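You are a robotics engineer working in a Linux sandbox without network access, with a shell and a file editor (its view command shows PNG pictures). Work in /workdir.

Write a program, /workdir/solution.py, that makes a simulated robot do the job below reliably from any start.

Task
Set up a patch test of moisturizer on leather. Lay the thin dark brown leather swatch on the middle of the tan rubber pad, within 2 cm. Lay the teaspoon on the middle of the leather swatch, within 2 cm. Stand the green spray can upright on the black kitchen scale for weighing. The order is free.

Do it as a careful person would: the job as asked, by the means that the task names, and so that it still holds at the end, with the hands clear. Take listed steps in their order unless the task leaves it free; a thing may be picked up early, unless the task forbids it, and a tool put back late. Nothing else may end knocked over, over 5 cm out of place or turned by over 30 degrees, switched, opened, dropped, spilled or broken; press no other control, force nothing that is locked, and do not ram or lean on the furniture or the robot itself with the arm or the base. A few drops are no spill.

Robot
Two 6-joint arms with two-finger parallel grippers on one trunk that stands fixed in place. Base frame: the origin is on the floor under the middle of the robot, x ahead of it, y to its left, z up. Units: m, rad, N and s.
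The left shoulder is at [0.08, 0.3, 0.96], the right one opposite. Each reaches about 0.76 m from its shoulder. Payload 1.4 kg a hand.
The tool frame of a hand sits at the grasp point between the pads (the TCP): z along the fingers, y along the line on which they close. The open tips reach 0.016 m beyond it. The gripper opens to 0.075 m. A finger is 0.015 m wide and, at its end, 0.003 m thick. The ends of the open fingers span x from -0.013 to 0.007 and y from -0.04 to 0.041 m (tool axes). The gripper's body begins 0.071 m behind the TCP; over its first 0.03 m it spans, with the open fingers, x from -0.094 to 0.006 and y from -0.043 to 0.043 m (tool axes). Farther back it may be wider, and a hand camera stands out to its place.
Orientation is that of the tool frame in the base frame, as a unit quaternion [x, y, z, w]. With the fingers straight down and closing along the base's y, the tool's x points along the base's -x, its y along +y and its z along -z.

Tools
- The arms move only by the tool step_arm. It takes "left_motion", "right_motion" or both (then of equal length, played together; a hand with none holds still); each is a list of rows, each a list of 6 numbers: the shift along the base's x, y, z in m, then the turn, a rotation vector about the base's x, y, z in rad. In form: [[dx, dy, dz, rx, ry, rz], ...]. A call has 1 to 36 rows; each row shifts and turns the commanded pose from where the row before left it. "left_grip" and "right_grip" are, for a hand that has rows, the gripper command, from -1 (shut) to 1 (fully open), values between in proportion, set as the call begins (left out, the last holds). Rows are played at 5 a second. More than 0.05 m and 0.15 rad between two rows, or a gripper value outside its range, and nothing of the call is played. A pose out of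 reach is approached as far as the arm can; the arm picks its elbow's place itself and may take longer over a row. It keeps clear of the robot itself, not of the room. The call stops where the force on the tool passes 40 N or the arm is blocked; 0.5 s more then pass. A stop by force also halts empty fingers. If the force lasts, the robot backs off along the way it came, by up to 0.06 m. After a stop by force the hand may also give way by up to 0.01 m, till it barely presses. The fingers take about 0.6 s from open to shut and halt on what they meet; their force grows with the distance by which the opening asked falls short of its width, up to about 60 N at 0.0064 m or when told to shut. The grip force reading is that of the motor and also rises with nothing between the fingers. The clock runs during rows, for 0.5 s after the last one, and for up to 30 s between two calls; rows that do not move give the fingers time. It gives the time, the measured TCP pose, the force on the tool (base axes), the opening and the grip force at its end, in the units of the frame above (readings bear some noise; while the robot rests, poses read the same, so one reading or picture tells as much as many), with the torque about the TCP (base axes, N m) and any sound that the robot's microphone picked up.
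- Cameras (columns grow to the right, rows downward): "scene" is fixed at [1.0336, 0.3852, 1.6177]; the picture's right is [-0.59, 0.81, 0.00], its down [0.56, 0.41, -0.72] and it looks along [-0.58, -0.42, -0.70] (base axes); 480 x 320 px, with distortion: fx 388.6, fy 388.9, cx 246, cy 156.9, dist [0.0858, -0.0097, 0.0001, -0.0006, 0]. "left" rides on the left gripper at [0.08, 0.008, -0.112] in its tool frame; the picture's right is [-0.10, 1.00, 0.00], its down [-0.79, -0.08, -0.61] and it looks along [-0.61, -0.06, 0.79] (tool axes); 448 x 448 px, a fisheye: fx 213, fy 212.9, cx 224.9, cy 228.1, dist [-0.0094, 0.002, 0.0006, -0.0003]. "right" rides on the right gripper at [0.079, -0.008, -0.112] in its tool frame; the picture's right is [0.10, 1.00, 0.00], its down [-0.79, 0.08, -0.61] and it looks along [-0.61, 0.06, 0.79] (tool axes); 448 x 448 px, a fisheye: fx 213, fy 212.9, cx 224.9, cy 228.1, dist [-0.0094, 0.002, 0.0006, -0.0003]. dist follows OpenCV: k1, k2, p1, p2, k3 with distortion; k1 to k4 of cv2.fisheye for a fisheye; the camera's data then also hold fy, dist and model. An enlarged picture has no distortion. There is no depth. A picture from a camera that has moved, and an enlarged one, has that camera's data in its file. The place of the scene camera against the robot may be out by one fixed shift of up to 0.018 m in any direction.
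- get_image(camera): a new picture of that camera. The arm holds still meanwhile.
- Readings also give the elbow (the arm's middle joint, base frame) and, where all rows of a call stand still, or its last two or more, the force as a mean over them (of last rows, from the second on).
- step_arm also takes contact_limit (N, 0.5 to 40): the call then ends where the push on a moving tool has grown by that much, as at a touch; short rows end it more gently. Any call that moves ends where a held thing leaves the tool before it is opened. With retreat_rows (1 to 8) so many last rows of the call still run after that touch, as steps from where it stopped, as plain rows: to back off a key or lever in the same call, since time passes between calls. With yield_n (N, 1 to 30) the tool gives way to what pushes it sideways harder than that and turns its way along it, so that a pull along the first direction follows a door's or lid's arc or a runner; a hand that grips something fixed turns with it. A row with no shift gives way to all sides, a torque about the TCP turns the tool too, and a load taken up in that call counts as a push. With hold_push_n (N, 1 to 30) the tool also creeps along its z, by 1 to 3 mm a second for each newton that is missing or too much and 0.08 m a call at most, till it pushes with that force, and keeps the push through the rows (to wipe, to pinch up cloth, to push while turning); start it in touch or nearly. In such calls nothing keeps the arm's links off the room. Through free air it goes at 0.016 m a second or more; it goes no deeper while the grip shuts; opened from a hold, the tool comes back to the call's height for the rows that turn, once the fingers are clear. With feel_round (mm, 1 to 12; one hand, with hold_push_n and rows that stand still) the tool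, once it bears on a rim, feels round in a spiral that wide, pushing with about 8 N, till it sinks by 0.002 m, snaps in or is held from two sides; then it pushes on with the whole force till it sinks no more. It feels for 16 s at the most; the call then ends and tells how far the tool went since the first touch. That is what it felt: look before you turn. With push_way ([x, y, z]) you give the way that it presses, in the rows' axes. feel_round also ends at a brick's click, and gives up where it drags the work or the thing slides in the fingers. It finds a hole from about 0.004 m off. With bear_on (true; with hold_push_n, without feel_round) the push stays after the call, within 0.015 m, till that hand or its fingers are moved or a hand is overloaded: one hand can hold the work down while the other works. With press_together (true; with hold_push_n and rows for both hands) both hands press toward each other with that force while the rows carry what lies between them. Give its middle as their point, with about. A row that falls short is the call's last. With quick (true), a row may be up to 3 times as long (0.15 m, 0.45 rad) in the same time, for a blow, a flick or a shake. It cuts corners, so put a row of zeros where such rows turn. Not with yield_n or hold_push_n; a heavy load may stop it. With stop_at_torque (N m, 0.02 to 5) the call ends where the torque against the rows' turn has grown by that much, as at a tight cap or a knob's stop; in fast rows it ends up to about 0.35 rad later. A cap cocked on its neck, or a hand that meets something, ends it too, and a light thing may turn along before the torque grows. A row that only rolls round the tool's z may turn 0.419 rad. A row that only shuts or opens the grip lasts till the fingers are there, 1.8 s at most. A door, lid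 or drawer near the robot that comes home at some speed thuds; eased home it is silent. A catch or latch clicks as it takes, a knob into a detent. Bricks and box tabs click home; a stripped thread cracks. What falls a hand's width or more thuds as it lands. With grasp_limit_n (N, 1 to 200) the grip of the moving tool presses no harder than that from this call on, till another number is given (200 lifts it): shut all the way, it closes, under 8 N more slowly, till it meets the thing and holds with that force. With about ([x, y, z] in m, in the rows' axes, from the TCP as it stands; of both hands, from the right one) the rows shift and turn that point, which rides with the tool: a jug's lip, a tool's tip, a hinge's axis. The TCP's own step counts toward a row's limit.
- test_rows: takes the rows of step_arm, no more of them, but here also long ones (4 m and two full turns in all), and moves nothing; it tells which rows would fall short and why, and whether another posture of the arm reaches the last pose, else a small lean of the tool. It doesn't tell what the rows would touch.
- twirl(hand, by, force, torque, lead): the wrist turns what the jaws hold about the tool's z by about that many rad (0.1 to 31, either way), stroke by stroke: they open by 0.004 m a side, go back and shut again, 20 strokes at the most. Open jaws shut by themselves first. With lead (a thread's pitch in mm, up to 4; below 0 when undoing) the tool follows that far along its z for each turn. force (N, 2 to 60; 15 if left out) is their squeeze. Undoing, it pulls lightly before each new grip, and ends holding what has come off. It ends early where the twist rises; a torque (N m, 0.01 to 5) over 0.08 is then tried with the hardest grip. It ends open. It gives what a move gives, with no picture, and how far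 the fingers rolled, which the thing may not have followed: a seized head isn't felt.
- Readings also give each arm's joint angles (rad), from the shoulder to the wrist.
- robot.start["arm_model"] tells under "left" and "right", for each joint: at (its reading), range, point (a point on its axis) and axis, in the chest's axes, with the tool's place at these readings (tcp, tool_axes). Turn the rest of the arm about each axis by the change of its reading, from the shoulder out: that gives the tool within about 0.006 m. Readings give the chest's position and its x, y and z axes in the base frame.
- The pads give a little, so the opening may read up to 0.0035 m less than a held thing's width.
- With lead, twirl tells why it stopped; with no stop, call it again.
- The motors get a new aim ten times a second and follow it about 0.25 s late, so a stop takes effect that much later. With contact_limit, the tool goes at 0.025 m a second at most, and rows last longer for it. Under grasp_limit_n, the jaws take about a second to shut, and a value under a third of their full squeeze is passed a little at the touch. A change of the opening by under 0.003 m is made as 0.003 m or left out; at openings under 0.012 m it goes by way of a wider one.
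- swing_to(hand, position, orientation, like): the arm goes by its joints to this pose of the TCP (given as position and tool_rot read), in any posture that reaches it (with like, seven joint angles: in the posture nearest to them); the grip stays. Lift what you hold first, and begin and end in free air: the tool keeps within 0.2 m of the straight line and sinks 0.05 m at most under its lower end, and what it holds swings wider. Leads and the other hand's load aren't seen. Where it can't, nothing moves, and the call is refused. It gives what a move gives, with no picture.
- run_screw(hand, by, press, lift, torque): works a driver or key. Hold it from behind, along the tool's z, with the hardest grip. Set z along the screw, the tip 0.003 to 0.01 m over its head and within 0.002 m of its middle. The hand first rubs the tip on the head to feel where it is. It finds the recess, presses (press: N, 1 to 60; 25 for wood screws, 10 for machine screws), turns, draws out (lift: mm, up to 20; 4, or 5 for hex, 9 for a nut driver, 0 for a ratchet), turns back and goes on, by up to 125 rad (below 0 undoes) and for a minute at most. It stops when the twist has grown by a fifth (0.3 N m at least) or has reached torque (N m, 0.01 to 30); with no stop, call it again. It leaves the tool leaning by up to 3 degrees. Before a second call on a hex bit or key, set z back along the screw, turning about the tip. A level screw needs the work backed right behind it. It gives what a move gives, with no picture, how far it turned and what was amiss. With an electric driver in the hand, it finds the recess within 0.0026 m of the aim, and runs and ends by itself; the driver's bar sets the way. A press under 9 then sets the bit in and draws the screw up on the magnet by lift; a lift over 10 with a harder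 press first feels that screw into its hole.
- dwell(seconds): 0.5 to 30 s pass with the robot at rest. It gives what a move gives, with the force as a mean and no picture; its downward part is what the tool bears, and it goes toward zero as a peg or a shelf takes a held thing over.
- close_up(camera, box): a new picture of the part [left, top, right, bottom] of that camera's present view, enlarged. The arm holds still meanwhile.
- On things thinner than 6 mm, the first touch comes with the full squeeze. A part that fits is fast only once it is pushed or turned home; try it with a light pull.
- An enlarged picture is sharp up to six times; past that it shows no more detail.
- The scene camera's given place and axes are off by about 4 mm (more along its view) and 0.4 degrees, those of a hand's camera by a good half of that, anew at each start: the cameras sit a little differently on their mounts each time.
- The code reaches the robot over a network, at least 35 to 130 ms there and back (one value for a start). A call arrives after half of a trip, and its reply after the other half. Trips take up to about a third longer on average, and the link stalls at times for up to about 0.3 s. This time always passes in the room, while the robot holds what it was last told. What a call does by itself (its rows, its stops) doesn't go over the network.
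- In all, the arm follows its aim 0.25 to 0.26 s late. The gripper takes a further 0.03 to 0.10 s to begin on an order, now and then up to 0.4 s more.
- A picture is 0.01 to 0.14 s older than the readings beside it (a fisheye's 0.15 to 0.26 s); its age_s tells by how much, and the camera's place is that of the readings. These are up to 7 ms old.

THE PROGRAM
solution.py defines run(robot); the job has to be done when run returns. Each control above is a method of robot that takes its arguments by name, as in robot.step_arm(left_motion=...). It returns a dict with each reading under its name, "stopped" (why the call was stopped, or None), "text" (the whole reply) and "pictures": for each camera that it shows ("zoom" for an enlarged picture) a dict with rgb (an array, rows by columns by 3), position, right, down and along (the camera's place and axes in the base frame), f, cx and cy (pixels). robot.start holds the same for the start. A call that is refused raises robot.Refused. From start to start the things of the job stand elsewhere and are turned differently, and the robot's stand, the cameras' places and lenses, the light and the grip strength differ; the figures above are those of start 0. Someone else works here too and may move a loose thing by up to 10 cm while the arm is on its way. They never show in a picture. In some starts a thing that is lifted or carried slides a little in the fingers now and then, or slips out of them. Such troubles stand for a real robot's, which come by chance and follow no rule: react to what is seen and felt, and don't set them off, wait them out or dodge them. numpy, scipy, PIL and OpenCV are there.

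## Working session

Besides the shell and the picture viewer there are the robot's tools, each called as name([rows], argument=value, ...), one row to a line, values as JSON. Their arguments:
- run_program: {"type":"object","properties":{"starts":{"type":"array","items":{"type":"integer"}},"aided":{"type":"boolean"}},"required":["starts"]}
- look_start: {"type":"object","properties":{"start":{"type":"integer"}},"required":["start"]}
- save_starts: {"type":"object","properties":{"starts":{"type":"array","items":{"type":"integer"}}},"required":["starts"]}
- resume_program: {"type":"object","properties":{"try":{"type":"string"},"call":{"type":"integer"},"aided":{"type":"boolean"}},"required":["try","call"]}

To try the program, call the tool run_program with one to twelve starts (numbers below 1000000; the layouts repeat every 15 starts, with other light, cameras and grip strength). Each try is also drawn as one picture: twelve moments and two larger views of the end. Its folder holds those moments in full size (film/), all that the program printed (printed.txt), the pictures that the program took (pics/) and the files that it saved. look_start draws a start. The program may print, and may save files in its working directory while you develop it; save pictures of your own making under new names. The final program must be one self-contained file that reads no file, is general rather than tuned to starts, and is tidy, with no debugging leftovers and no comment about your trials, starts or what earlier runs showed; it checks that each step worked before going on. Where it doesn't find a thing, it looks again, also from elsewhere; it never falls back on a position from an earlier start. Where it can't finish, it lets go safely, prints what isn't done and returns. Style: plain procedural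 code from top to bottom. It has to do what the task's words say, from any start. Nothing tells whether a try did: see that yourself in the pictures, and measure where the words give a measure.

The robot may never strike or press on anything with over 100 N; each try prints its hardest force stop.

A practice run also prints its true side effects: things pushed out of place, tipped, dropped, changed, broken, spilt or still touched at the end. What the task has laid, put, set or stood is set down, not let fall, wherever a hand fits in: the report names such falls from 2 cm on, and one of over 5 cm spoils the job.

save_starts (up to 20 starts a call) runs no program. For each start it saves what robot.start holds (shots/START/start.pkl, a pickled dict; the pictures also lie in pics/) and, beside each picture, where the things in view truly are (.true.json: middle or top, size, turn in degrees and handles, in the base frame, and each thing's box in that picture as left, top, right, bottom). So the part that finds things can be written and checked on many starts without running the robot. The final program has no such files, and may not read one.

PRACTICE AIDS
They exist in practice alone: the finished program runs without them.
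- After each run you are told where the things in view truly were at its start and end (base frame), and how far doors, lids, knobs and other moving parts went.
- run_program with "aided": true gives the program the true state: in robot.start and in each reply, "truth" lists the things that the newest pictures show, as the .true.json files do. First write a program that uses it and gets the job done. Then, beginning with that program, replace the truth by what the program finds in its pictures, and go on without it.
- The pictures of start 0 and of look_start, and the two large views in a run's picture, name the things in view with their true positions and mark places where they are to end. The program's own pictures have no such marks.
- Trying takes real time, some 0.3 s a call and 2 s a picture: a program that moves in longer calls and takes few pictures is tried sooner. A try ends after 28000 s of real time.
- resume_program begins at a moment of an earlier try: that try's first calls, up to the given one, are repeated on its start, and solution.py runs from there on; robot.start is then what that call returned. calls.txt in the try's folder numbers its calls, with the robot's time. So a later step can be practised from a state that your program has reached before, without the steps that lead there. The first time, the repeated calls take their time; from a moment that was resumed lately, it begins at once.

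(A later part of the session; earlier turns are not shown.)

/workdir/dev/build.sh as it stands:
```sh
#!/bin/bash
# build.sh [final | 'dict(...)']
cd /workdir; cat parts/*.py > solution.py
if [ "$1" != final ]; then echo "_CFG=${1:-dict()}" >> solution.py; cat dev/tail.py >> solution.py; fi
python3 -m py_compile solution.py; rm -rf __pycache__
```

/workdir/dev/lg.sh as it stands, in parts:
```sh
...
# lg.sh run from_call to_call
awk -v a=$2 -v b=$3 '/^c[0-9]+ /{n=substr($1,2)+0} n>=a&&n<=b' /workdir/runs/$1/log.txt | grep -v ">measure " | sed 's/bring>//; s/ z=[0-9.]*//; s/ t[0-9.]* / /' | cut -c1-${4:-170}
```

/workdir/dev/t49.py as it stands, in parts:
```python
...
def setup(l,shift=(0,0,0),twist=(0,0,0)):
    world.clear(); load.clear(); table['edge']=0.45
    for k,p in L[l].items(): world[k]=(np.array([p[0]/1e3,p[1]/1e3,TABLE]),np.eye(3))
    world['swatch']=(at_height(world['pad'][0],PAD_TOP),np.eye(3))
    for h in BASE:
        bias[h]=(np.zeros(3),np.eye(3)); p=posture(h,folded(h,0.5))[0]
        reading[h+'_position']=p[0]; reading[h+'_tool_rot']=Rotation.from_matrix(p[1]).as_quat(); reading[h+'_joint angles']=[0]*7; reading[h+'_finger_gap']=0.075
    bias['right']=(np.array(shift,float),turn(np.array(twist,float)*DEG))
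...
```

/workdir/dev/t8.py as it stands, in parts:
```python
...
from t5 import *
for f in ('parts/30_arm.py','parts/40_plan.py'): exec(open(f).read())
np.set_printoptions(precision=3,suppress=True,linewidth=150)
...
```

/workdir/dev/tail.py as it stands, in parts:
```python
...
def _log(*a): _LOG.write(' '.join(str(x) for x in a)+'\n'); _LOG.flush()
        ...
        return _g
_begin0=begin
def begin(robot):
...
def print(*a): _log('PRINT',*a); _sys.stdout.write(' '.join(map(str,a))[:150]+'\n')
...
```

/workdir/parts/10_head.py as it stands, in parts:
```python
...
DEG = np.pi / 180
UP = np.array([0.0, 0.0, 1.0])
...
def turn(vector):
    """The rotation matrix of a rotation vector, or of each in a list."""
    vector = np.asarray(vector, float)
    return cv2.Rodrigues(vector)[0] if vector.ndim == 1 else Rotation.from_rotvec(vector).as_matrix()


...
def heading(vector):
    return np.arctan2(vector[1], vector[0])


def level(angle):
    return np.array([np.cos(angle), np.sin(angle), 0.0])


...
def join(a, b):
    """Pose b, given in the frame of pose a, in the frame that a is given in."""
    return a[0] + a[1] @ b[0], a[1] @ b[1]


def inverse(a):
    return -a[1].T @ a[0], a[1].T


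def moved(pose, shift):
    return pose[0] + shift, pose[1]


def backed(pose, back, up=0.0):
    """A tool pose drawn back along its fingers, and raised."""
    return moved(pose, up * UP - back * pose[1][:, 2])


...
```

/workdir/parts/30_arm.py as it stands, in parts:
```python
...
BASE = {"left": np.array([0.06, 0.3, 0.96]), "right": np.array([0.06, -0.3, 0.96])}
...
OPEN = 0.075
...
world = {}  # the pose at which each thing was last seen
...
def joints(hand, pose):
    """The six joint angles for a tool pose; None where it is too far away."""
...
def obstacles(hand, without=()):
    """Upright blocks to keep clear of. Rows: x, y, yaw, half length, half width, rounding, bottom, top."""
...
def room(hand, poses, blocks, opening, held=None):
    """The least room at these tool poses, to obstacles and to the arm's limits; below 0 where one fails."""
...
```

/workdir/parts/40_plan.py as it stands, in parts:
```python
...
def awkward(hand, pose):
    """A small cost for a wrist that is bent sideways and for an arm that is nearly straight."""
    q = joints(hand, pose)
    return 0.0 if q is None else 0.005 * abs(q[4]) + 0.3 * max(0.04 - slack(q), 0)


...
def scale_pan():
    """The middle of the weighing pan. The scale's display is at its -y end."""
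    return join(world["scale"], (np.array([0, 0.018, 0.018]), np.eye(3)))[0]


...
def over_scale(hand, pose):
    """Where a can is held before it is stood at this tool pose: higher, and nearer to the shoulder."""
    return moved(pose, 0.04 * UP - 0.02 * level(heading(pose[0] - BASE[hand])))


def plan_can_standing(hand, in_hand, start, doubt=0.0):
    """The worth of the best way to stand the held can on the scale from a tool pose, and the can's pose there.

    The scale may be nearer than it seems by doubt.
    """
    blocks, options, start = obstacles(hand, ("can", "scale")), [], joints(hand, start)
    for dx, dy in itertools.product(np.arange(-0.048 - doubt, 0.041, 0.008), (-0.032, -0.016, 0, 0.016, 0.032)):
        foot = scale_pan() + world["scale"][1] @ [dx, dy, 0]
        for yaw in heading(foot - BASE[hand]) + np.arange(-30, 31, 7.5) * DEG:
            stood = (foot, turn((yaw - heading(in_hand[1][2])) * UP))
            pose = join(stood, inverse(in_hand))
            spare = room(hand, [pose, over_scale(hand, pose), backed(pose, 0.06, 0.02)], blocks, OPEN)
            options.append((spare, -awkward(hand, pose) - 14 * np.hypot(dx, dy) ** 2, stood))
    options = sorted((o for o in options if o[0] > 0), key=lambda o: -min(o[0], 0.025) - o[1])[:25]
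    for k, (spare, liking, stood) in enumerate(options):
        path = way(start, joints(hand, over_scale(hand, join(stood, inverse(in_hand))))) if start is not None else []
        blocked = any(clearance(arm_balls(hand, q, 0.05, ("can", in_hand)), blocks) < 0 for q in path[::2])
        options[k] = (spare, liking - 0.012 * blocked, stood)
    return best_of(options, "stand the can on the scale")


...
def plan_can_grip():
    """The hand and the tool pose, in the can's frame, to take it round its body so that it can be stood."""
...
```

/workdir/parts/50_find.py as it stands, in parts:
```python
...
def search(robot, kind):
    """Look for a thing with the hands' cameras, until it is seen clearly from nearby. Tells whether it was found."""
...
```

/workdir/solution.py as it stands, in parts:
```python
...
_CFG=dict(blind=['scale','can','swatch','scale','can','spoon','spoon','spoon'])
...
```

```bash
cd /workdir && cat > dev/t50.py <<'E'
import glob,re
for f in sorted(glob.glob('runs/0[2-4][0-9]_start*/log.txt')):
    if int(f[5:8])<29: continue
    L=open(f).read().split('\n'); last=None; out=None
    for l in L:
        if 'TRUE can' in l: last=l.split(']')[1].split()[1]
        if 'stand_can>see_load' in l:
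            m=re.search(r'(hand|zoom).*can=(\S+) at (\[.*?\]) d=(\[.*?\]) rot=(.*)',l)
            if m[1]=='hand':
                if out: print(out)
                out=f"{f[5:-8]:14s} L{int(f.split('start')[1][:-8])%15:<2d} tilt {last} | {m[2]} {m[4]} {m[5]}"
            else: out+=f" | {m[2]} {m[4]} {m[5]}"
        if out and 'stand_can>lower' in l and '=>' not in out: out+=f' => {last}'
        if out and 'stand_can>let_go' in l: print(out,'rest',last); out=None
    if out: print(out)
E
python3 dev/t50.py | sed 's/  */ /g'
```

```text
029_start302 L2 tilt 1 | 0.62 [-3 -0 -3] [-0.1 -1.4 0. ] | 0.77 [6 -0 0] [-0.7 0. 0. ] => 1 rest 1
029_start303 L3 tilt 3 | 0.66 [-5 2 -1] [ 0.4 -1.2 0. ] | 0.81 [9 3 -1] [0.3 0.5 0. ] => 0 rest 1
029_start304 L4 tilt 1 | 0.67 [-2 2 0] [-0.7 -0.8 0. ] | 0.84 [-0 -2 -1] [-0.7 0.5 0. ] => 1 rest 2
029_start305 L5 tilt 2 | 0.64 [-1 2 -6] [0.6 0.2 0. ] | 0.80 [1 2 0] [ 0.6 -1. 0. ] => 1 rest 3
029_start307 L7 tilt 2 | 0.72 [-0 1 1] [-0.1 0.5 0. ] | 0.85 [2 2 -1] [-0.8 0.6 0. ] => 1 rest 3
029_start308 L8 tilt 2 | 0.70 [-1 0 0] [-0. -0.3 0. ] | 0.77 [8 3 1] [1.3 0.6 0. ] => 1 rest 1
029_start309 L9 tilt 2 | 0.48 [-3 -2 -6] [ 1.5 -1.8 0. ] | 0.72 [-0 6 -1] [0.3 1.1 0. ] => 1 rest 3
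029_start313 L13 tilt 2 | 0.66 [-18 -2 10] [-1.8 2.8 0. ] | 0.70 [21 -10 -1] [ 1.7 -1.9 0. ] => 1 rest 7
029_start320 L5 tilt 2 | 0.58 [-1 1 -1] [ 0.4 -0.6 0. ] | 0.81 [7 5 1] [-0.1 -1.7 0. ] => 1 rest 1
029_start322 L7 tilt 1 | 0.67 [-2 4 2] [0.8 2.6 0. ] | 0.83 [9 1 -2] [-0.9 0.2 0. ] => 1 rest 4
029_start335 L5 tilt 2 | 0.36 [-1 3 -2] [ 0.2 -3. 0. ] | 0.77 [3 6 -1] [ 0.4 -2.2 0. ] => 2 rest 4
029_start350 L5 tilt 2 | 0.64 [-1 -2 -3] [ 1.3 -1.6 0. ] | 0.77 [6 0 1] [ 0.2 -1.2 0. ] => 2 rest 1
034_start40 L10 tilt 1 | 0.74 [-1 1 -4] [-0.8 0. 0. ] | 0.70 [2 -6 0] [-0.8 0.8 0. ] => 2 rest 1
034_start418 L13 tilt 3 | 0.64 [-4 2 -1] [0.3 1.2 0. ] | 0.38 [3 1 0] [1.7 1.2 0. ] => 0 rest 0
034_start47 L2 tilt 4 | 0.65 [-3 1 -2] [ 0.6 -3.5 0. ] | 0.44 [-1 -7 -0] [-0. 0.3 0. ] => 1
034_start47 L2 tilt 0 | 0.64 [-1 -0 -4] [ 0.3 -1.1 0. ] | 0.37 [0 -6 -0] [0.1 1.2 0. ] => 1
034_start49 L4 tilt 1 | 0.62 [-1 -1 0] [ 0.7 -1.3 0. ] | 0.26 [6 -1 1] [-1.9 -0.7 0. ] => 1 rest 1
034_start513 L3 tilt 3 | 0.53 [-3 -2 0] [ 0.7 -0.9 0. ] | 0.80 [3 -4 -0] [0.6 0.2 0. ] => 1 rest 2
034_start525 L0 tilt 1 | 0.71 [-3 3 -1] [-1.3 -0.5 0. ] | 0.39 [0 -3 1] [-1. 1.3 0. ] => 1 rest 1
034_start529 L4 tilt 1 | 0.63 [-2 1 -0] [-0.6 -0.9 0. ] | 0.30 [-0 -2 0] [-0.3 0.3 0. ] => 0 rest 1
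034_start545 L5 tilt 2 | 0.55 [2 -3 -1] [ 0.8 -0.3 0. ] | 0.80 [3 0 0] [ 0.7 -1.2 0. ] => 0 rest 2
034_start550 L10 tilt 1 | 0.55 [-5 1 2] [-0.1 -0.9 0. ] | 0.48 [-3 -3 -0] [0.3 1.9 0. ] => 2 rest 0
034_start559 L4 tilt 1 | 0.67 [-2 -1 -1] [ 0.2 -0.7 0. ] | 0.34 [-1 -3 -0] [-0.6 -0. 0. ] => 0 rest 1
036_start26 L11 tilt 5 | 0.58 [2 -0 15] [1. 0.2 0. ] | 0.76 [3 18 -4] [-0.9 0.4 0. ] => 3 rest 7
036_start41 L11 tilt 4 | 0.53 [-1 -1 -4] [ 0.2 -1.3 0. ] | 0.76 [2 -1 1] [-0.1 -1.1 0. ] => 2 rest 4
036_start47 L2 tilt 2 | 0.66 [-2 2 -4] [-0.4 -2. 0. ] | 0.41 [3 -4 1] [-0.8 1.7 0. ] => 2 rest 1
036_start504 L9 tilt 1 | 0.55 [1 0 1] [-2.7 1.2 0. ] | 0.80 [12 13 1] [ 2. -2.1 0. ] => 0 rest 0
036_start513 L3 tilt 3 | 0.69 [-3 -2 -3] [ 1.1 -1.3 0. ] | 0.74 [4 -2 -0] [0. 1.3 0. ] => 2 rest 2
036_start525 L0 tilt 1 | 0.61 [-5 3 1] [-0.7 -1. 0. ] | 0.28 [4 -1 1] [0.1 0.2 0. ] => 1 rest 2
036_start531 L6 tilt 1 | 0.60 [-5 -1 -5] [ 0.5 -1.7 0. ] | 0.77 [4 5 -1] [-0.5 1.6 0. ] => 0 rest 2
036_start532 L7 tilt 2 | 0.74 [-7 3 10] [ 1.1 -3.5 0. ] | 0.56 [2 -9 2] [1.3 3.1 0. ] => 3 rest 3
037_start205 L10 tilt 3 | 0.73 [-1 1 -4] [-0.7 -0.6 0. ] | 0.80 [2 -4 0] [-0.9 0.5 0. ] => 1 rest 2
037_start532 L7 tilt 4 | 0.76 [-3 3 -5] [-0.4 -4. 0. ] | 0.79 [4 -7 0] [-0.7 4.5 0. ] => 2 rest 3
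041_start600 L0 tilt 1 | 0.58 [-2 -1 -5] [ 0.5 -0.7 0. ] | 0.86 [0 -4 1] [0.2 1. 0. ] => 2 rest 1
041_start601 L1 tilt 1 | 0.64 [2 -1 -0] [-0.7 0.7 0. ] | 0.77 [-1 4 1] [1. 1.1 0. ] => 1 rest 2
041_start602 L2 tilt 1 | 0.68 [-2 -0 -4] [ 0.2 -1.3 0. ] | 0.78 [2 -3 1] [-0.6 1. 0. ] => 0 rest 2
041_start603 L3 tilt 2 | 0.62 [-4 1 -0] [-0.2 -0.8 0. ] | 0.71 [6 5 1] [1. 1.2 0. ] => 0 rest 1
041_start604 L4 tilt 1 | 0.69 [-2 -1 -8] [ 1.3 -4.5 0. ] | 0.80 [2 -4 1] [1.1 3.7 0. ] => 1 rest 1
041_start605 L5 tilt 2 | 0.59 [0 -1 -4] [ 1.1 -1.1 0. ] | 0.80 [3 4 1] [ 0.5 -0.2 0. ] => 1 rest 2
041_start606 L6 tilt 2 | 0.62 [-4 -2 -6] [-0.3 -2. 0. ] | 0.77 [1 1 -0] [-0.7 0.6 0. ] => 0 rest 1
041_start607 L7 tilt 3 | 0.67 [-2 1 -0] [-0.1 -1. 0. ] | 0.80 [3 4 -0] [-0. 1.1 0. ] => 1 rest 2
041_start608 L8 tilt 4 | 0.73 [-2 1 -4] [ 3.1 -0.4 0. ] | 0.40 [5 -5 0] [0.4 0.5 0. ] => 3 rest 1
041_start609 L9 tilt 2 | 0.56 [-4 1 -4] [-0. -2.2 0. ] | 0.79 [3 -6 -0] [0.1 1.7 0. ] => 0 rest 2
046_start532 L7 tilt 3 | 0.72 [-4 3 -3] [-0.2 -5.1 0. ] | 0.00 [0 0 0] [0. 0. 0.]
046_start608 L8 tilt 2 | 0.74 [-4 1 -1] [ 1.1 -1.4 0. ] | 0.38 [-1 0 -0] [1.2 0.3 0. ] => 3 rest 1
046_start709 L4 tilt 1 | 0.69 [-0 -3 -1] [ 0.9 -1. 0. ] | 0.32 [-5 -2 -0] [-1.9 0.2 0. ] => 1 rest 1
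```

```bash
cd /workdir && cat dev/ed.py && python3 - <<'E'
import sys; sys.path.insert(0,'dev')
p='parts/40_plan.py'; s=open(p).read()
a=s.index('def plan_can_standing'); b=s.index('    options = sorted((o for o in options if o[0] > 0), key=lambda o: -min(o[0], 0.025)')
s=s[:a]+'''def can_standings(hand, in_hand, blocks, lean, doubt):
    """Options (room, liking, the can's pose) to set the held can on the pan, with its top leaning toward the arm."""
    options = []
    for dx, dy in itertools.product(np.arange(-0.048 - doubt, 0.041, 0.008), (-0.032, -0.016, 0, 0.016, 0.032)):
        foot = scale_pan() + world["scale"][1] @ [dx, dy, 0]
        for yaw in heading(foot - BASE[hand]) + np.arange(-30, 31, 7.5) * DEG:
            stood = (foot, turn(lean * np.cross(level(yaw), UP)) @ turn((yaw - heading(in_hand[1][2])) * UP))
            pose = join(stood, inverse(in_hand))
            spare = room(hand, [pose, over_scale(hand, pose), backed(pose, 0.06, 0.02)], blocks, OPEN)
            options.append((spare, -awkward(hand, pose) - 14 * np.hypot(dx, dy) ** 2 - 0.3 * lean, stood))
    return options


def plan_can_standing(hand, in_hand, start, doubt=0.0):
    """The worth of the best way to stand the held can on the scale from a tool pose, and the can's pose there.

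    The scale may be nearer than it seems by doubt. A slight lean adds reach; the can rights itself when it is let go.
    """
    blocks, options, start = obstacles(hand, ("can", "scale")), [], joints(hand, start)
    for lean in (0, 3 * DEG, 6 * DEG):
        if all(option[0] < 0.01 for option in options):
            options += can_standings(hand, in_hand, blocks, lean, doubt)
'''+s[b:]
open(p,'w').write(s)
E
cat > dev/t51.py <<'E'
import sys; sys.argv.append('x'); sys.path.insert(0,'/workdir/dev')
from t49 import *
rng=np.random.default_rng(0)
for l in (7,8):
    setup(l); t=time.time(); hand,hold=plan_can_grip(); print(l,np.degrees(-np.arcsin(hold[1][2,2])),time.time()-t); res=[]
    for i in range(100):
        sh=rng.normal(size=3)*[0.006,0.006,0.005]+[0,0,-0.011]; tw=rng.normal(size=3)*2.5; tilt=rng.normal(size=3)*[1,2.5,0]+[0,-1,0]
        setup(l,sh,tw); ih=join((rng.normal(size=3)*0.004,turn(tilt*DEG)),inverse(hold))
        try:
            st=plan_can_standing(hand,ih,moved(join(world['can'],hold),0.04*UP))[1]; res.append((round(np.degrees(np.arccos(min(1,st[1][2,2])))),round((st[0]-scale_pan())[0]*1e3)))
        except Setback: res.append(None); print(np.round(sh*1e3),np.round(tw),np.round(tilt))
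    import collections; print(collections.Counter(res))
E
python3 dev/t51.py
```

```text
def sub(f,a,b,n=1):
    s=open(f).read(); assert s.count(a)>=1,(f,a); open(f,'w').write(s.replace(a,b) if n==0 else s.replace(a,b,n))
def cut(f,a,b,new):
    s=open(f).read(); i=s.index(a); j=s.index(b,i) if b else len(s); open(f,'w').write(s[:i]+new+s[j:])
H,V,A,P,F,S=['/workdir/parts/'+n for n in ('10_head.py','20_vision.py','30_arm.py','40_plan.py','50_find.py','60_steps.py')]
7 -3.508354649267438e-15 1.2325623035430908
Counter({(0, -32): 44, (0, -24): 21, (0, -40): 19, (0, -48): 9, (0, -16): 4, (3, -48): 2, (3, -40): 1})
8 -3.508354649267438e-15 1.2454109191894531
Counter({(0, -40): 37, (0, -48): 28, (0, -32): 16, (3, -48): 7, (0, -24): 6, (3, -40): 5, (0, -16): 1})
```

```bash
cd /workdir && python3 - <<'E'
s=open('dev/tail.py').read()
s=s.replace("_begin0=begin","""_cs0=can_standings
def can_standings(hand,in_hand,blocks,lean,doubt):
    if not doubt: _log('  lean',round(lean/DEG))
    return [] if lean<_CFG.get('lean',0)*DEG and not doubt else _cs0(hand,in_hand,blocks,lean,doubt)
_begin0=begin""")
open('dev/tail.py','w').write(s)
E
dev/build.sh "dict(lean=5,stop=('spoon',))"
```

```text
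(no output)
```

run_program(starts=[532,622,623,638], aided=true)

```text
start 532: the program ran to its end; ended at 136 s after 99 calls; force stops 0; side effects: none; picture: runs/047_start532/film.png
truly, at the start (base frame, m): dry leather swatch middle [0.61, -0.27, 1.01], turned -90.0 degrees; silicone swatch pad middle [0.549, -0.07, 0.92], turned 80.0 degrees; teaspoon middle [0.561, 0.15, 0.921], turned 0.0 degrees; aloe moisturizer spray middle [0.612, -0.43, 1.009], turned 142.0 degrees; kitchen scale pan top [0.83, -0.186, 0.932], turned 0.0 degrees; cotton bud pot middle [0.61, -0.27, 0.961], turned -90.0 degrees; aloe spray collar middle [0.612, -0.43, 1.111], turned to 0.0 degrees (shut 0.0, open 35.0); aloe spray button middle [0.612, -0.43, 1.126], slid to -0.0 (shut 0.0, open 0.004); kitchen scale middle [0.83, -0.204, 0.923], turned 0.0 degrees
truly, at the end (base frame, m): dry leather swatch middle [0.55, -0.067, 0.927], turned -81.0 degrees; silicone swatch pad middle [0.549, -0.07, 0.92], turned 80.0 degrees; teaspoon middle [0.561, 0.15, 0.921], turned 0.0 degrees; aloe moisturizer spray middle [0.798, -0.185, 1.027], turned 157.0 degrees; kitchen scale pan top [0.83, -0.186, 0.932], turned 0.0 degrees; cotton bud pot middle [0.61, -0.27, 0.962], turned -90.0 degrees
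truly, parts that move: aloe spray collar turns from 0 (shut) to 35 (open) degrees: 0 at the start, 0 to 0 on the way, 0 at the end; aloe spray button slides from 0 (shut) to 4 (open) mm: -0 at the start, -0 to -0 on the way, -0 at the end; kitchen scale tare button slides from 0 (shut) to 2 (open) mm: -0 at the start, -0 to -0 on the way, -0 at the end
the can has shifted in the fingers

start 622: the program ran to its end; ended at 119 s after 84 calls; force stops 0; side effects: none; picture: runs/047_start622/film.png
truly, at the start (base frame, m): dry leather swatch middle [0.61, -0.27, 1.01], turned -90.0 degrees; silicone swatch pad middle [0.549, -0.07, 0.92], turned 80.0 degrees; teaspoon middle [0.561, 0.15, 0.921], turned 0.0 degrees; aloe moisturizer spray middle [0.612, -0.43, 1.009], turned 142.0 degrees; kitchen scale pan top [0.83, -0.186, 0.932], turned 0.0 degrees; cotton bud pot middle [0.61, -0.27, 0.961], turned -90.0 degrees; aloe spray collar middle [0.612, -0.43, 1.111], turned to 0.0 degrees (shut 0.0, open 35.0); aloe spray button middle [0.612, -0.43, 1.126], slid to -0.0 (shut 0.0, open 0.004); kitchen scale middle [0.83, -0.204, 0.923], turned 0.0 degrees
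truly, at the end (base frame, m): dry leather swatch middle [0.552, -0.066, 0.927], turned -93.0 degrees; silicone swatch pad middle [0.549, -0.07, 0.92], turned 80.0 degrees; teaspoon middle [0.561, 0.15, 0.921], turned 0.0 degrees; aloe moisturizer spray middle [0.835, -0.19, 1.027], turned 153.0 degrees; kitchen scale pan top [0.83, -0.186, 0.932], turned 0.0 degrees; cotton bud pot middle [0.61, -0.27, 0.962], turned -90.0 degrees
truly, parts that move: aloe spray collar turns from 0 (shut) to 35 (open) degrees: 0 at the start, 0 to 0 on the way, 0 at the end; aloe spray button slides from 0 (shut) to 4 (open) mm: -0 at the start, -0 to -0 on the way, -0 at the end; kitchen scale tare button slides from 0 (shut) to 2 (open) mm: -0 at the start, -0 to -0 on the way, -0 at the end

start 623: the program ran to its end; ended at 173 s after 145 calls; force stops 0; side effects: none; picture: runs/047_start623/film.png
truly, at the start (base frame, m): dry leather swatch middle [0.61, -0.17, 1.01], turned -90.0 degrees; silicone swatch pad middle [0.558, 0.035, 0.92], turned 111.0 degrees; teaspoon middle [0.609, 0.298, 0.921], turned 0.0 degrees; aloe moisturizer spray middle [0.57, -0.382, 1.009], turned 98.0 degrees; kitchen scale pan top [0.83, -0.163, 0.932], turned 0.0 degrees; cotton bud pot middle [0.61, -0.17, 0.961], turned -90.0 degrees; aloe spray collar middle [0.57, -0.382, 1.111], turned to 0.0 degrees (shut 0.0, open 35.0); aloe spray button middle [0.57, -0.382, 1.126], slid to -0.0 (shut 0.0, open 0.004); envelope middle [0.845, 0.285, 0.914], its own corners [[0.755, 0.38, 0.914], [0.837, 0.154, 0.917], [0.935, 0.19, 0.917], [0.853, 0.416, 0.914]], 100% lying open; kitchen scale middle [0.83, -0.181, 0.923], turned 0.0 degrees
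truly, at the end (base frame, m): dry leather swatch middle [0.558, 0.033, 0.927], turned -65.0 degrees; silicone swatch pad middle [0.558, 0.035, 0.92], turned 111.0 degrees; teaspoon middle [0.609, 0.298, 0.921], turned 0.0 degrees; aloe moisturizer spray middle [0.793, -0.187, 1.027], turned 120.0 degrees; kitchen scale pan top [0.83, -0.163, 0.932], turned 0.0 degrees; cotton bud pot middle [0.61, -0.17, 0.962], turned -90.0 degrees
truly, parts that move: aloe spray collar turns from 0 (shut) to 35 (open) degrees: 0 at the start, 0 to 0 on the way, 0 at the end; aloe spray button slides from 0 (shut) to 4 (open) mm: -0 at the start, -0 to -0 on the way, -0 at the end; kitchen scale tare button slides from 0 (shut) to 2 (open) mm: -0 at the start, -0 to -0 on the way, -0 at the end
the can has slid down in the fingers
the can has slid down in the fingers

start 638: the program ran to its end; ended at 107 s after 90 calls; force stops 0; side effects: none; picture: runs/047_start638/film.png
truly, at the start (base frame, m): dry leather swatch middle [0.61, -0.17, 1.01], turned -90.0 degrees; silicone swatch pad middle [0.558, 0.035, 0.92], turned 111.0 degrees; teaspoon middle [0.609, 0.298, 0.921], turned 0.0 degrees; aloe moisturizer spray middle [0.57, -0.382, 1.009], turned 98.0 degrees; kitchen scale pan top [0.83, -0.163, 0.932], turned 0.0 degrees; cotton bud pot middle [0.61, -0.17, 0.961], turned -90.0 degrees; aloe spray collar middle [0.57, -0.382, 1.111], turned to 0.0 degrees (shut 0.0, open 35.0); aloe spray button middle [0.57, -0.382, 1.126], slid to -0.0 (shut 0.0, open 0.004); envelope middle [0.845, 0.285, 0.914], its own corners [[0.755, 0.38, 0.914], [0.837, 0.154, 0.917], [0.935, 0.19, 0.917], [0.853, 0.416, 0.914]], 100% lying open
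truly, at the end (base frame, m): dry leather swatch middle [0.561, 0.042, 0.927], turned -66.0 degrees; silicone swatch pad middle [0.558, 0.035, 0.92], turned 111.0 degrees; teaspoon middle [0.609, 0.298, 0.921], turned 0.0 degrees; aloe moisturizer spray middle [0.812, -0.169, 1.027], turned 136.0 degrees; kitchen scale pan top [0.83, -0.163, 0.932], turned 0.0 degrees; cotton bud pot middle [0.61, -0.17, 0.962], turned -90.0 degrees
truly, parts that move: aloe spray collar turns from 0 (shut) to 35 (open) degrees: 0 at the start, 0 to 0 on the way, 0 at the end; aloe spray button slides from 0 (shut) to 4 (open) mm: -0 at the start, -0 to -0 on the way, -0 at the end; kitchen scale tare button slides from 0 (shut) to 2 (open) mm: -0 at the start, -0 to -0 on the way, -0 at the end
```

```bash
cd /workdir && for s in 532 622 623 638; do echo == $s; awk '/lean 6/{n=NR; buf=""} n{buf=buf"\n"$0} END{print buf}' runs/047_start$s/log.txt | grep -v "confirm>\|survey\|find>" | awk '!/TRUE/ || $2=="can"' | sed 's/ z=[0-9.]*//; s/ t[0-9.]* / /; s/stand_can>//' | cut -c1-120 | awk '/park/{k++} k<2' | head -50; done
```

```text
== 532

  lean 6
c71 travel r n3 d=[-8 8 -26] p=[745 -166 1071] F=[12.4, 2.1, 1.5] gap=0.0494/56.1 
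    TRUE can [0.756, -0.19, 1.045] 157.0 4 [0.948, 1.143]
c72 travel>move r n3 d=[-2 -2 22] p=[744 -167 1100] F=[0.5, 0.8, -2.8] gap=0.0494/56.2 
    TRUE can [0.756, -0.191, 1.073] 157.0 6 [0.975, 1.172]
  fit#46 hand see_load can=0.69 at [738 -159 1100] d=[-6 8 -0] rot=[-0.7 -4.7  0. ]
  fit#47 zoom see_load can=0.75 at [749 -173 1100] d=[5 -6 0] rot=[0.7 4.9 0. ]
c76 stand_can r n2 d=[0 0 0] p=[744 -167 1100] F=[0.7, 0.6, -2.6] gap=0.0494/56.0 
c77 lower r n2 d=[3 0 -8] p=[744 -168 1100] F=[-3.2, 0.2, -3.3] gap=0.0494/55.4 
    TRUE can [0.755, -0.191, 1.073] 157.0 6 [0.975, 1.172]
c78 lower r n2 d=[3 1 -8] p=[745 -167 1101] F=[1.5, 0.2, -0.5] gap=0.0494/56.3 
    TRUE can [0.757, -0.19, 1.075] 157.0 7 [0.976, 1.174]
c79 lower r n2 d=[2 0 -8] p=[749 -167 1077] F=[7.3, 1.0, 0.3] gap=0.0494/56.4 
    TRUE can [0.761, -0.19, 1.051] 157.0 6 [0.953, 1.15]
c80 lower r n2 d=[6 -0 -4] p=[753 -168 1089] F=[-9.0, -2.2, -4.5] gap=0.0494/56.0 
    TRUE can [0.765, -0.189, 1.062] 157.0 7 [0.963, 1.161]
c81 lower r n2 d=[0 0 -8] p=[755 -165 1069] F=[-2.0, 0.0, -2.6] gap=0.0494/56.2 
    TRUE can [0.767, -0.189, 1.043] 157.0 6 [0.945, 1.142]
c82 lower r n2 d=[4 -2 -4] p=[757 -168 1076] F=[-8.8, -1.8, -3.6] gap=0.0494/56.3 
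    TRUE can [0.769, -0.188, 1.05] 157.0 7 [0.951, 1.149]
c83 lower r n2 d=[1 0 -4] p=[757 -167 1071] F=[6.6, 1.8, 1.3] gap=0.0494/56.8 
    TRUE can [0.769, -0.188, 1.045] 157.0 7 [0.946, 1.144]
c84 lower r n2 d=[2 -0 -4] p=[759 -167 1068] F=[2.3, 1.3, 0.5] gap=0.0494/56.2 
    TRUE can [0.771, -0.188, 1.042] 157.0 7 [0.943, 1.14]
c85 lower r n2 d=[2 -0 -4] p=[761 -167 1059] F=[-8.2, -1.7, -3.7] gap=0.0494/56.1 
    TRUE can [0.772, -0.188, 1.033] 157.0 6 [0.934, 1.131]
c86 lower r n2 d=[1 -0 -4] p=[763 -167 1058] F=[2.9, 0.0, -0.7] gap=0.0494/56.3 
    TRUE can [0.774, -0.188, 1.031] 157.0 6 [0.932, 1.13]
c87 lower r n2 d=[0 0 -4] p=[765 -166 1057] F=[14.1, 2.8, 1.7] gap=0.0494/56.1 
    TRUE can [0.778, -0.187, 1.03] 157.0 8 [0.931, 1.129]
c88 lower r n2 d=[0 0 -4] p=[767 -165 1056] F=[10.4, 2.5, 1.0] gap=0.0494/56.0 
    TRUE can [0.78, -0.187, 1.03] 157.0 9 [0.93, 1.13]
c89 lower r n2 d=[0 0 -4] p=[767 -166 1056] F=[-1.6, 0.8, -0.7] gap=0.0494/56.2 
    TRUE can [0.781, -0.187, 1.03] 157.0 9 [0.93, 1.13]
c91 let_go r n3 d=[0 0 0] p=[767 -165 1058] F=[8.12, 1.66, 1.2] gap=0.075/0.1 
    TRUE can [0.798, -0.185, 1.028] 157.0 0 [0.932, 1.123]
c92 let_go>withdraw>move r n7 d=[-65 -3 19] p=[703 -172 1081] F=[6.6, 0.3, 0.4] gap=0.075/0.0 
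    TRUE can [0.798, -0.185, 1.027] 157.0 0 [0.932, 1.123]
c93 clear_arms>park>travel r n15 d=[-418 -156 -17] p=[284 -328 1072] F=[2.7, 0.4, 2.6] gap=0.075/0.0 
FOUND scene pad ('[532 -57 914]', 80)
FOUND scene scale ('[811 -187 914]', 0)
FOUND scene swatch ('[533 -52 926]', 9)
FOUND scene can ('[781 -168 932]', 11)
FOUND scene spoon ('[544 161 914]', 1)
JOB spoon {'pad': '[532 -57 914]', 'scale': '[811 -187 914]', 'swatch': '[533 -52 926]', 'pot': '[594 -253 914]', 'can':
bias {'left': '[-18 19 -4]', 'right': '[-18 21 -16]'}
== 622

  lean 6
c58 travel r n36 d=[157 229 46] p=[794 -176 1135] F=[-7.0, -1.9, -3.0] gap=0.0508/60.1 
    TRUE can [0.776, -0.202, 1.104] 155.0 7 [1.005, 1.202]
c59 travel r n3 d=[12 2 -31] p=[805 -175 1107] F=[1.4, -0.1, 0.6] gap=0.0508/59.9 
    TRUE can [0.788, -0.201, 1.076] 155.0 7 [0.977, 1.175]
  fit#36 hand see_load can=0.76 at [805 -175 1103] d=[-0 0 -5] rot=[ 0.1 -1.1  0. ]
  fit#37 zoom see_load can=0.87 at [805 -181 1107] d=[-0 -6 -1] rot=[-0.6  2.1  0. ]
c63 stand_can r n2 d=[0 0 0] p=[804 -174 1102] F=[-10.3, -0.7, -4.7] gap=0.0508/59.5 
    TRUE can [0.786, -0.199, 1.071] 155.0 6 [0.972, 1.169]
c64 lower r n2 d=[3 1 -8] p=[808 -174 1094] F=[-7.0, -1.5, -3.1] gap=0.0508/60.0 
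    TRUE can [0.789, -0.199, 1.063] 155.0 5 [0.964, 1.161]
c65 lower r n2 d=[4 2 -8] p=[812 -172 1083] F=[-18.8, -4.0, -5.9] gap=0.0508/60.2 
    TRUE can [0.793, -0.198, 1.052] 155.0 5 [0.954, 1.15]
c66 lower r n2 d=[5 3 -8] p=[818 -169 1078] F=[-12.1, -3.1, -3.7] gap=0.0508/60.0 
    TRUE can [0.799, -0.195, 1.047] 155.0 6 [0.948, 1.145]
c67 lower r n2 d=[2 1 -4] p=[820 -169 1073] F=[-10.2, -2.7, -5.3] gap=0.0508/59.6 
    TRUE can [0.801, -0.195, 1.042] 155.0 6 [0.943, 1.14]
c68 lower r n2 d=[2 2 -4] p=[822 -167 1070] F=[-10.4, -2.0, -3.8] gap=0.0508/60.2 
    TRUE can [0.803, -0.193, 1.039] 155.0 6 [0.94, 1.137]
c69 lower r n2 d=[2 1 -4] p=[824 -166 1067] F=[-9.7, -1.1, -3.9] gap=0.0508/60.3 
    TRUE can [0.805, -0.192, 1.036] 155.0 6 [0.937, 1.134]
c70 lower r n2 d=[1 0 -4] p=[825 -166 1066] F=[-5.4, -1.9, -1.1] gap=0.0508/60.0 
    TRUE can [0.806, -0.192, 1.034] 155.0 6 [0.936, 1.133]
c71 lower r n2 d=[1 0 -4] p=[826 -166 1061] F=[-11.6, -1.6, -3.1] gap=0.0508/59.5 
    TRUE can [0.807, -0.192, 1.029] 155.0 6 [0.931, 1.128]
c72 lower r n2 d=[0 0 -4] p=[826 -166 1061] F=[2.5, -0.2, -0.1] gap=0.0508/59.7 
    TRUE can [0.808, -0.192, 1.029] 155.0 6 [0.931, 1.128]
c73 lower r n2 d=[-0 -0 -4] p=[828 -165 1062] F=[10.0, 2.0, 1.1] gap=0.0508/59.9 
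    TRUE can [0.81, -0.191, 1.03] 155.0 8 [0.93, 1.129]
c74 lower r n2 d=[-1 -0 -4] p=[827 -166 1061] F=[10.1, 2.7, 1.1] gap=0.0508/60.1 
    TRUE can [0.81, -0.191, 1.03] 155.0 9 [0.93, 1.13]
c76 let_go r n3 d=[0 0 0] p=[827 -166 1061] F=[11.14, 2.13, 0.62] gap=0.0747/0.2 
    TRUE can [0.835, -0.19, 1.028] 153.0 0 [0.932, 1.123]
c77 let_go>withdraw>move r n7 d=[-64 -2 9] p=[763 -167 1074] F=[6.8, 1.0, -0.3] gap=0.0747/0.1 
    TRUE can [0.835, -0.19, 1.027] 153.0 0 [0.932, 1.123]
c78 clear_arms>park>travel r n24 d=[-433 -159 -9] p=[329 -327 1075] F=[2.2, 0.6, 1.8] gap=0.0747/0.0 
FOUND scene pad ('[567 -57 914]', 80)
FOUND scene scale ('[845 -189 914]', 0)
FOUND scene swatch ('[571 -52 926]', -3)
FOUND scene can ('[851 -174 932]', 13)
FOUND scene spoon ('[578 161 914]', 0)
JOB spoon {'pad': '[567 -57 914]', 'scale': '[845 -189 914]', 'swatch': '[571 -52 926]', 'pot': '[628 -252 914]', 'can':
bias {'left': '[20 17 -7]', 'right': '[27 23 -14]'}
== 623

  lean 6
c120 travel r n20 d=[208 191 20] p=[785 -200 1101] F=[-11.5, -1.3, -4.4] gap=0.0499/54.3 
    TRUE can [0.778, -0.19, 1.077] 118.0 9 [0.978, 1.176]
  fit#66 hand see_load can=0.70 at [781 -204 1113] d=[-4 -4 12] rot=[ 1.3 -0.1  0. ]
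  fit#67 zoom see_load can=0.86 at [800 -184 1096] d=[15 16 -5] rot=[1.1 2.1 0. ]
c124 stand_can r n3 d=[0 0 0] p=[784 -198 1100] F=[-10.3, -0.6, -4.8] gap=0.0499/53.6 
    TRUE can [0.775, -0.189, 1.076] 119.0 7 [0.978, 1.175]
c125 lower r n2 d=[1 -1 -8] p=[786 -199 1088] F=[3.9, -0.1, -0.9] gap=0.0499/53.8 
    TRUE can [0.776, -0.188, 1.063] 119.0 6 [0.964, 1.161]
c126 lower r n2 d=[0 -2 -8] p=[787 -200 1068] F=[7.5, 0.9, -1.5] gap=0.0499/53.7 
    TRUE can [0.777, -0.188, 1.043] 119.0 5 [0.945, 1.141]
c127 lower r n2 d=[0 -4 -8] p=[787 -200 1055] F=[11.4, 0.7, -0.7] gap=0.0499/53.7 
    TRUE can [0.776, -0.187, 1.029] 120.0 5 [0.931, 1.127]
c128 lower r n2 d=[1 -5 -4] p=[788 -207 1056] F=[8.5, 0.8, -1.0] gap=0.0499/54.1 
    TRUE can [0.777, -0.194, 1.031] 120.0 5 [0.933, 1.129]
c129 lower r n2 d=[1 0 -4] p=[788 -207 1055] F=[7.3, 0.0, -1.9] gap=0.0499/54.3 
    TRUE can [0.778, -0.194, 1.029] 120.0 5 [0.931, 1.127]
c130 lower r n2 d=[0 0 -4] p=[789 -207 1055] F=[12.3, 1.4, -1.4] gap=0.0499/53.8 
    TRUE can [0.779, -0.194, 1.029] 120.0 6 [0.931, 1.128]
c131 lower r n2 d=[-0 0 -4] p=[788 -207 1054] F=[3.9, 0.9, -1.5] gap=0.0499/53.8 
    TRUE can [0.779, -0.194, 1.03] 120.0 6 [0.931, 1.128]
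c132 lower r n2 d=[1 0 -4] p=[788 -207 1055] F=[10.5, 0.6, -0.5] gap=0.0499/53.8 
    TRUE can [0.779, -0.194, 1.03] 120.0 7 [0.932, 1.128]
c133 lower r n2 d=[1 0 -4] p=[788 -207 1055] F=[10.1, 0.4, 0.0] gap=0.0499/53.9 
    TRUE can [0.78, -0.194, 1.03] 120.0 7 [0.932, 1.128]
c134 lower r n2 d=[0 0 -4] p=[788 -207 1054] F=[5.2, 0.8, -0.7] gap=0.0499/53.8 
    TRUE can [0.78, -0.194, 1.03] 120.0 8 [0.932, 1.128]
c135 lower r n2 d=[0 -0 -4] p=[789 -207 1054] F=[8.1, 0.7, 0.8] gap=0.0499/53.9 
c137 let_go r n3 d=[0 0 0] p=[789 -207 1054] F=[4.59, 0.56, -0.29] gap=0.0751/0.0 
    TRUE can [0.791, -0.188, 1.028] 120.0 1 [0.932, 1.124]
c138 let_go>withdraw>move r n7 d=[-58 -27 10] p=[732 -233 1071] F=[6.5, 0.2, -0.3] gap=0.0751/0.1 
    TRUE can [0.793, -0.187, 1.027] 120.0 0 [0.932, 1.123]
c139 clear_arms>park>travel r n17 d=[-422 -131 -8] p=[311 -366 1072] F=[2.5, 0.7, 1.5] gap=0.0751/0.0 
FOUND scene pad ('[567 25 914]', 111)
FOUND scene scale ('[842 -190 914]', 0)
FOUND scene swatch ('[568 24 926]', 25)
FOUND scene can ('[805 -197 932]', 33)
FOUND scene spoon ('[617 290 914]', 1)
JOB spoon {'pad': '[567 25 914]', 'scale': '[842 -190 914]', 'swatch': '[568 24 926]', 'pot': '[620 -182 914]', 'can': '
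bias {'left': '[-5 -17 -0]', 'right': '[8 -15 -17]'}
== 638

  lean 6
c67 travel r n22 d=[211 210 21] p=[807 -160 1101] F=[-11.2, -1.4, -4.6] gap=0.0502/52.0 
    TRUE can [0.787, -0.18, 1.076] 132.0 9 [0.977, 1.175]
  fit#41 hand see_load can=0.73 at [802 -162 1100] d=[-5 -1 -1] rot=[ 1.  -2.1  0. ]
  fit#42 zoom see_load can=0.81 at [809 -160 1101] d=[3 -0 0] rot=[0.3 2.1 0. ]
c71 stand_can r n3 d=[0 0 0] p=[807 -158 1101] F=[-13.9, -1.7, -5.0] gap=0.0502/51.6 
    TRUE can [0.784, -0.178, 1.076] 134.0 5 [0.978, 1.174]
c72 lower r n2 d=[2 1 -8] p=[809 -157 1094] F=[0.4, -0.3, -1.6] gap=0.0502/51.7 
    TRUE can [0.786, -0.178, 1.068] 134.0 5 [0.97, 1.166]
c73 lower r n2 d=[3 1 -8] p=[812 -157 1083] F=[-13.1, -0.9, -4.0] gap=0.0502/51.9 
    TRUE can [0.789, -0.178, 1.058] 134.0 5 [0.96, 1.155]
c74 lower r n2 d=[4 2 -8] p=[816 -156 1076] F=[7.6, 0.7, -0.9] gap=0.0502/51.8 
    TRUE can [0.793, -0.177, 1.049] 134.0 5 [0.951, 1.147]
c75 lower r n2 d=[3 2 -8] p=[817 -154 1072] F=[-3.1, -0.7, -2.0] gap=0.0502/52.1 
    TRUE can [0.794, -0.176, 1.046] 134.0 5 [0.948, 1.144]
c76 lower r n2 d=[2 1 -4] p=[820 -154 1068] F=[-5.8, 0.0, -2.6] gap=0.0502/51.6 
    TRUE can [0.797, -0.176, 1.04] 134.0 5 [0.942, 1.139]
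c77 lower r n2 d=[1 1 -4] p=[822 -154 1057] F=[-6.2, -1.4, -3.3] gap=0.0502/51.9 
    TRUE can [0.798, -0.176, 1.03] 134.0 5 [0.933, 1.128]
c78 lower r n2 d=[2 1 -4] p=[822 -152 1056] F=[-7.1, -1.1, -2.2] gap=0.0502/51.8 
    TRUE can [0.798, -0.174, 1.03] 134.0 5 [0.932, 1.127]
c79 lower r n2 d=[2 0 -4] p=[823 -152 1056] F=[-4.5, -1.1, -1.5] gap=0.0502/51.7 
    TRUE can [0.799, -0.174, 1.029] 134.0 5 [0.931, 1.127]
c80 lower r n2 d=[1 0 -4] p=[824 -152 1056] F=[0.1, 0.0, -0.5] gap=0.0502/51.8 
    TRUE can [0.8, -0.174, 1.029] 134.0 6 [0.931, 1.128]
c82 let_go r n3 d=[0 0 0] p=[824 -152 1071] F=[-2.84, -0.79, 0.0] gap=0.0749/0.0 
    TRUE can [0.812, -0.169, 1.028] 136.0 0 [0.932, 1.123]
c83 let_go>withdraw>move r n7 d=[-57 -30 11] p=[771 -177 1072] F=[7.8, 0.7, -0.1] gap=0.0749/0.1 
    TRUE can [0.812, -0.169, 1.027] 136.0 0 [0.932, 1.123]
c84 clear_arms>park>travel r n18 d=[-447 -156 -3] p=[323 -331 1083] F=[-0.5, 0.5, -2.5] gap=0.0749/0.0 
FOUND scene pad ('[576 48 914]', 111)
FOUND scene scale ('[848 -166 914]', 0)
FOUND scene swatch ('[580 55 926]', 23)
FOUND scene can ('[830 -155 932]', 34)
FOUND scene spoon ('[627 311 914]', 1)
JOB spoon {'pad': '[576 48 914]', 'scale': '[848 -166 914]', 'swatch': '[580 55 926]', 'pot': '[628 -156 914]', 'can': '
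bias {'left': '[6 14 -0]', 'right': '[22 16 -11]'}
```

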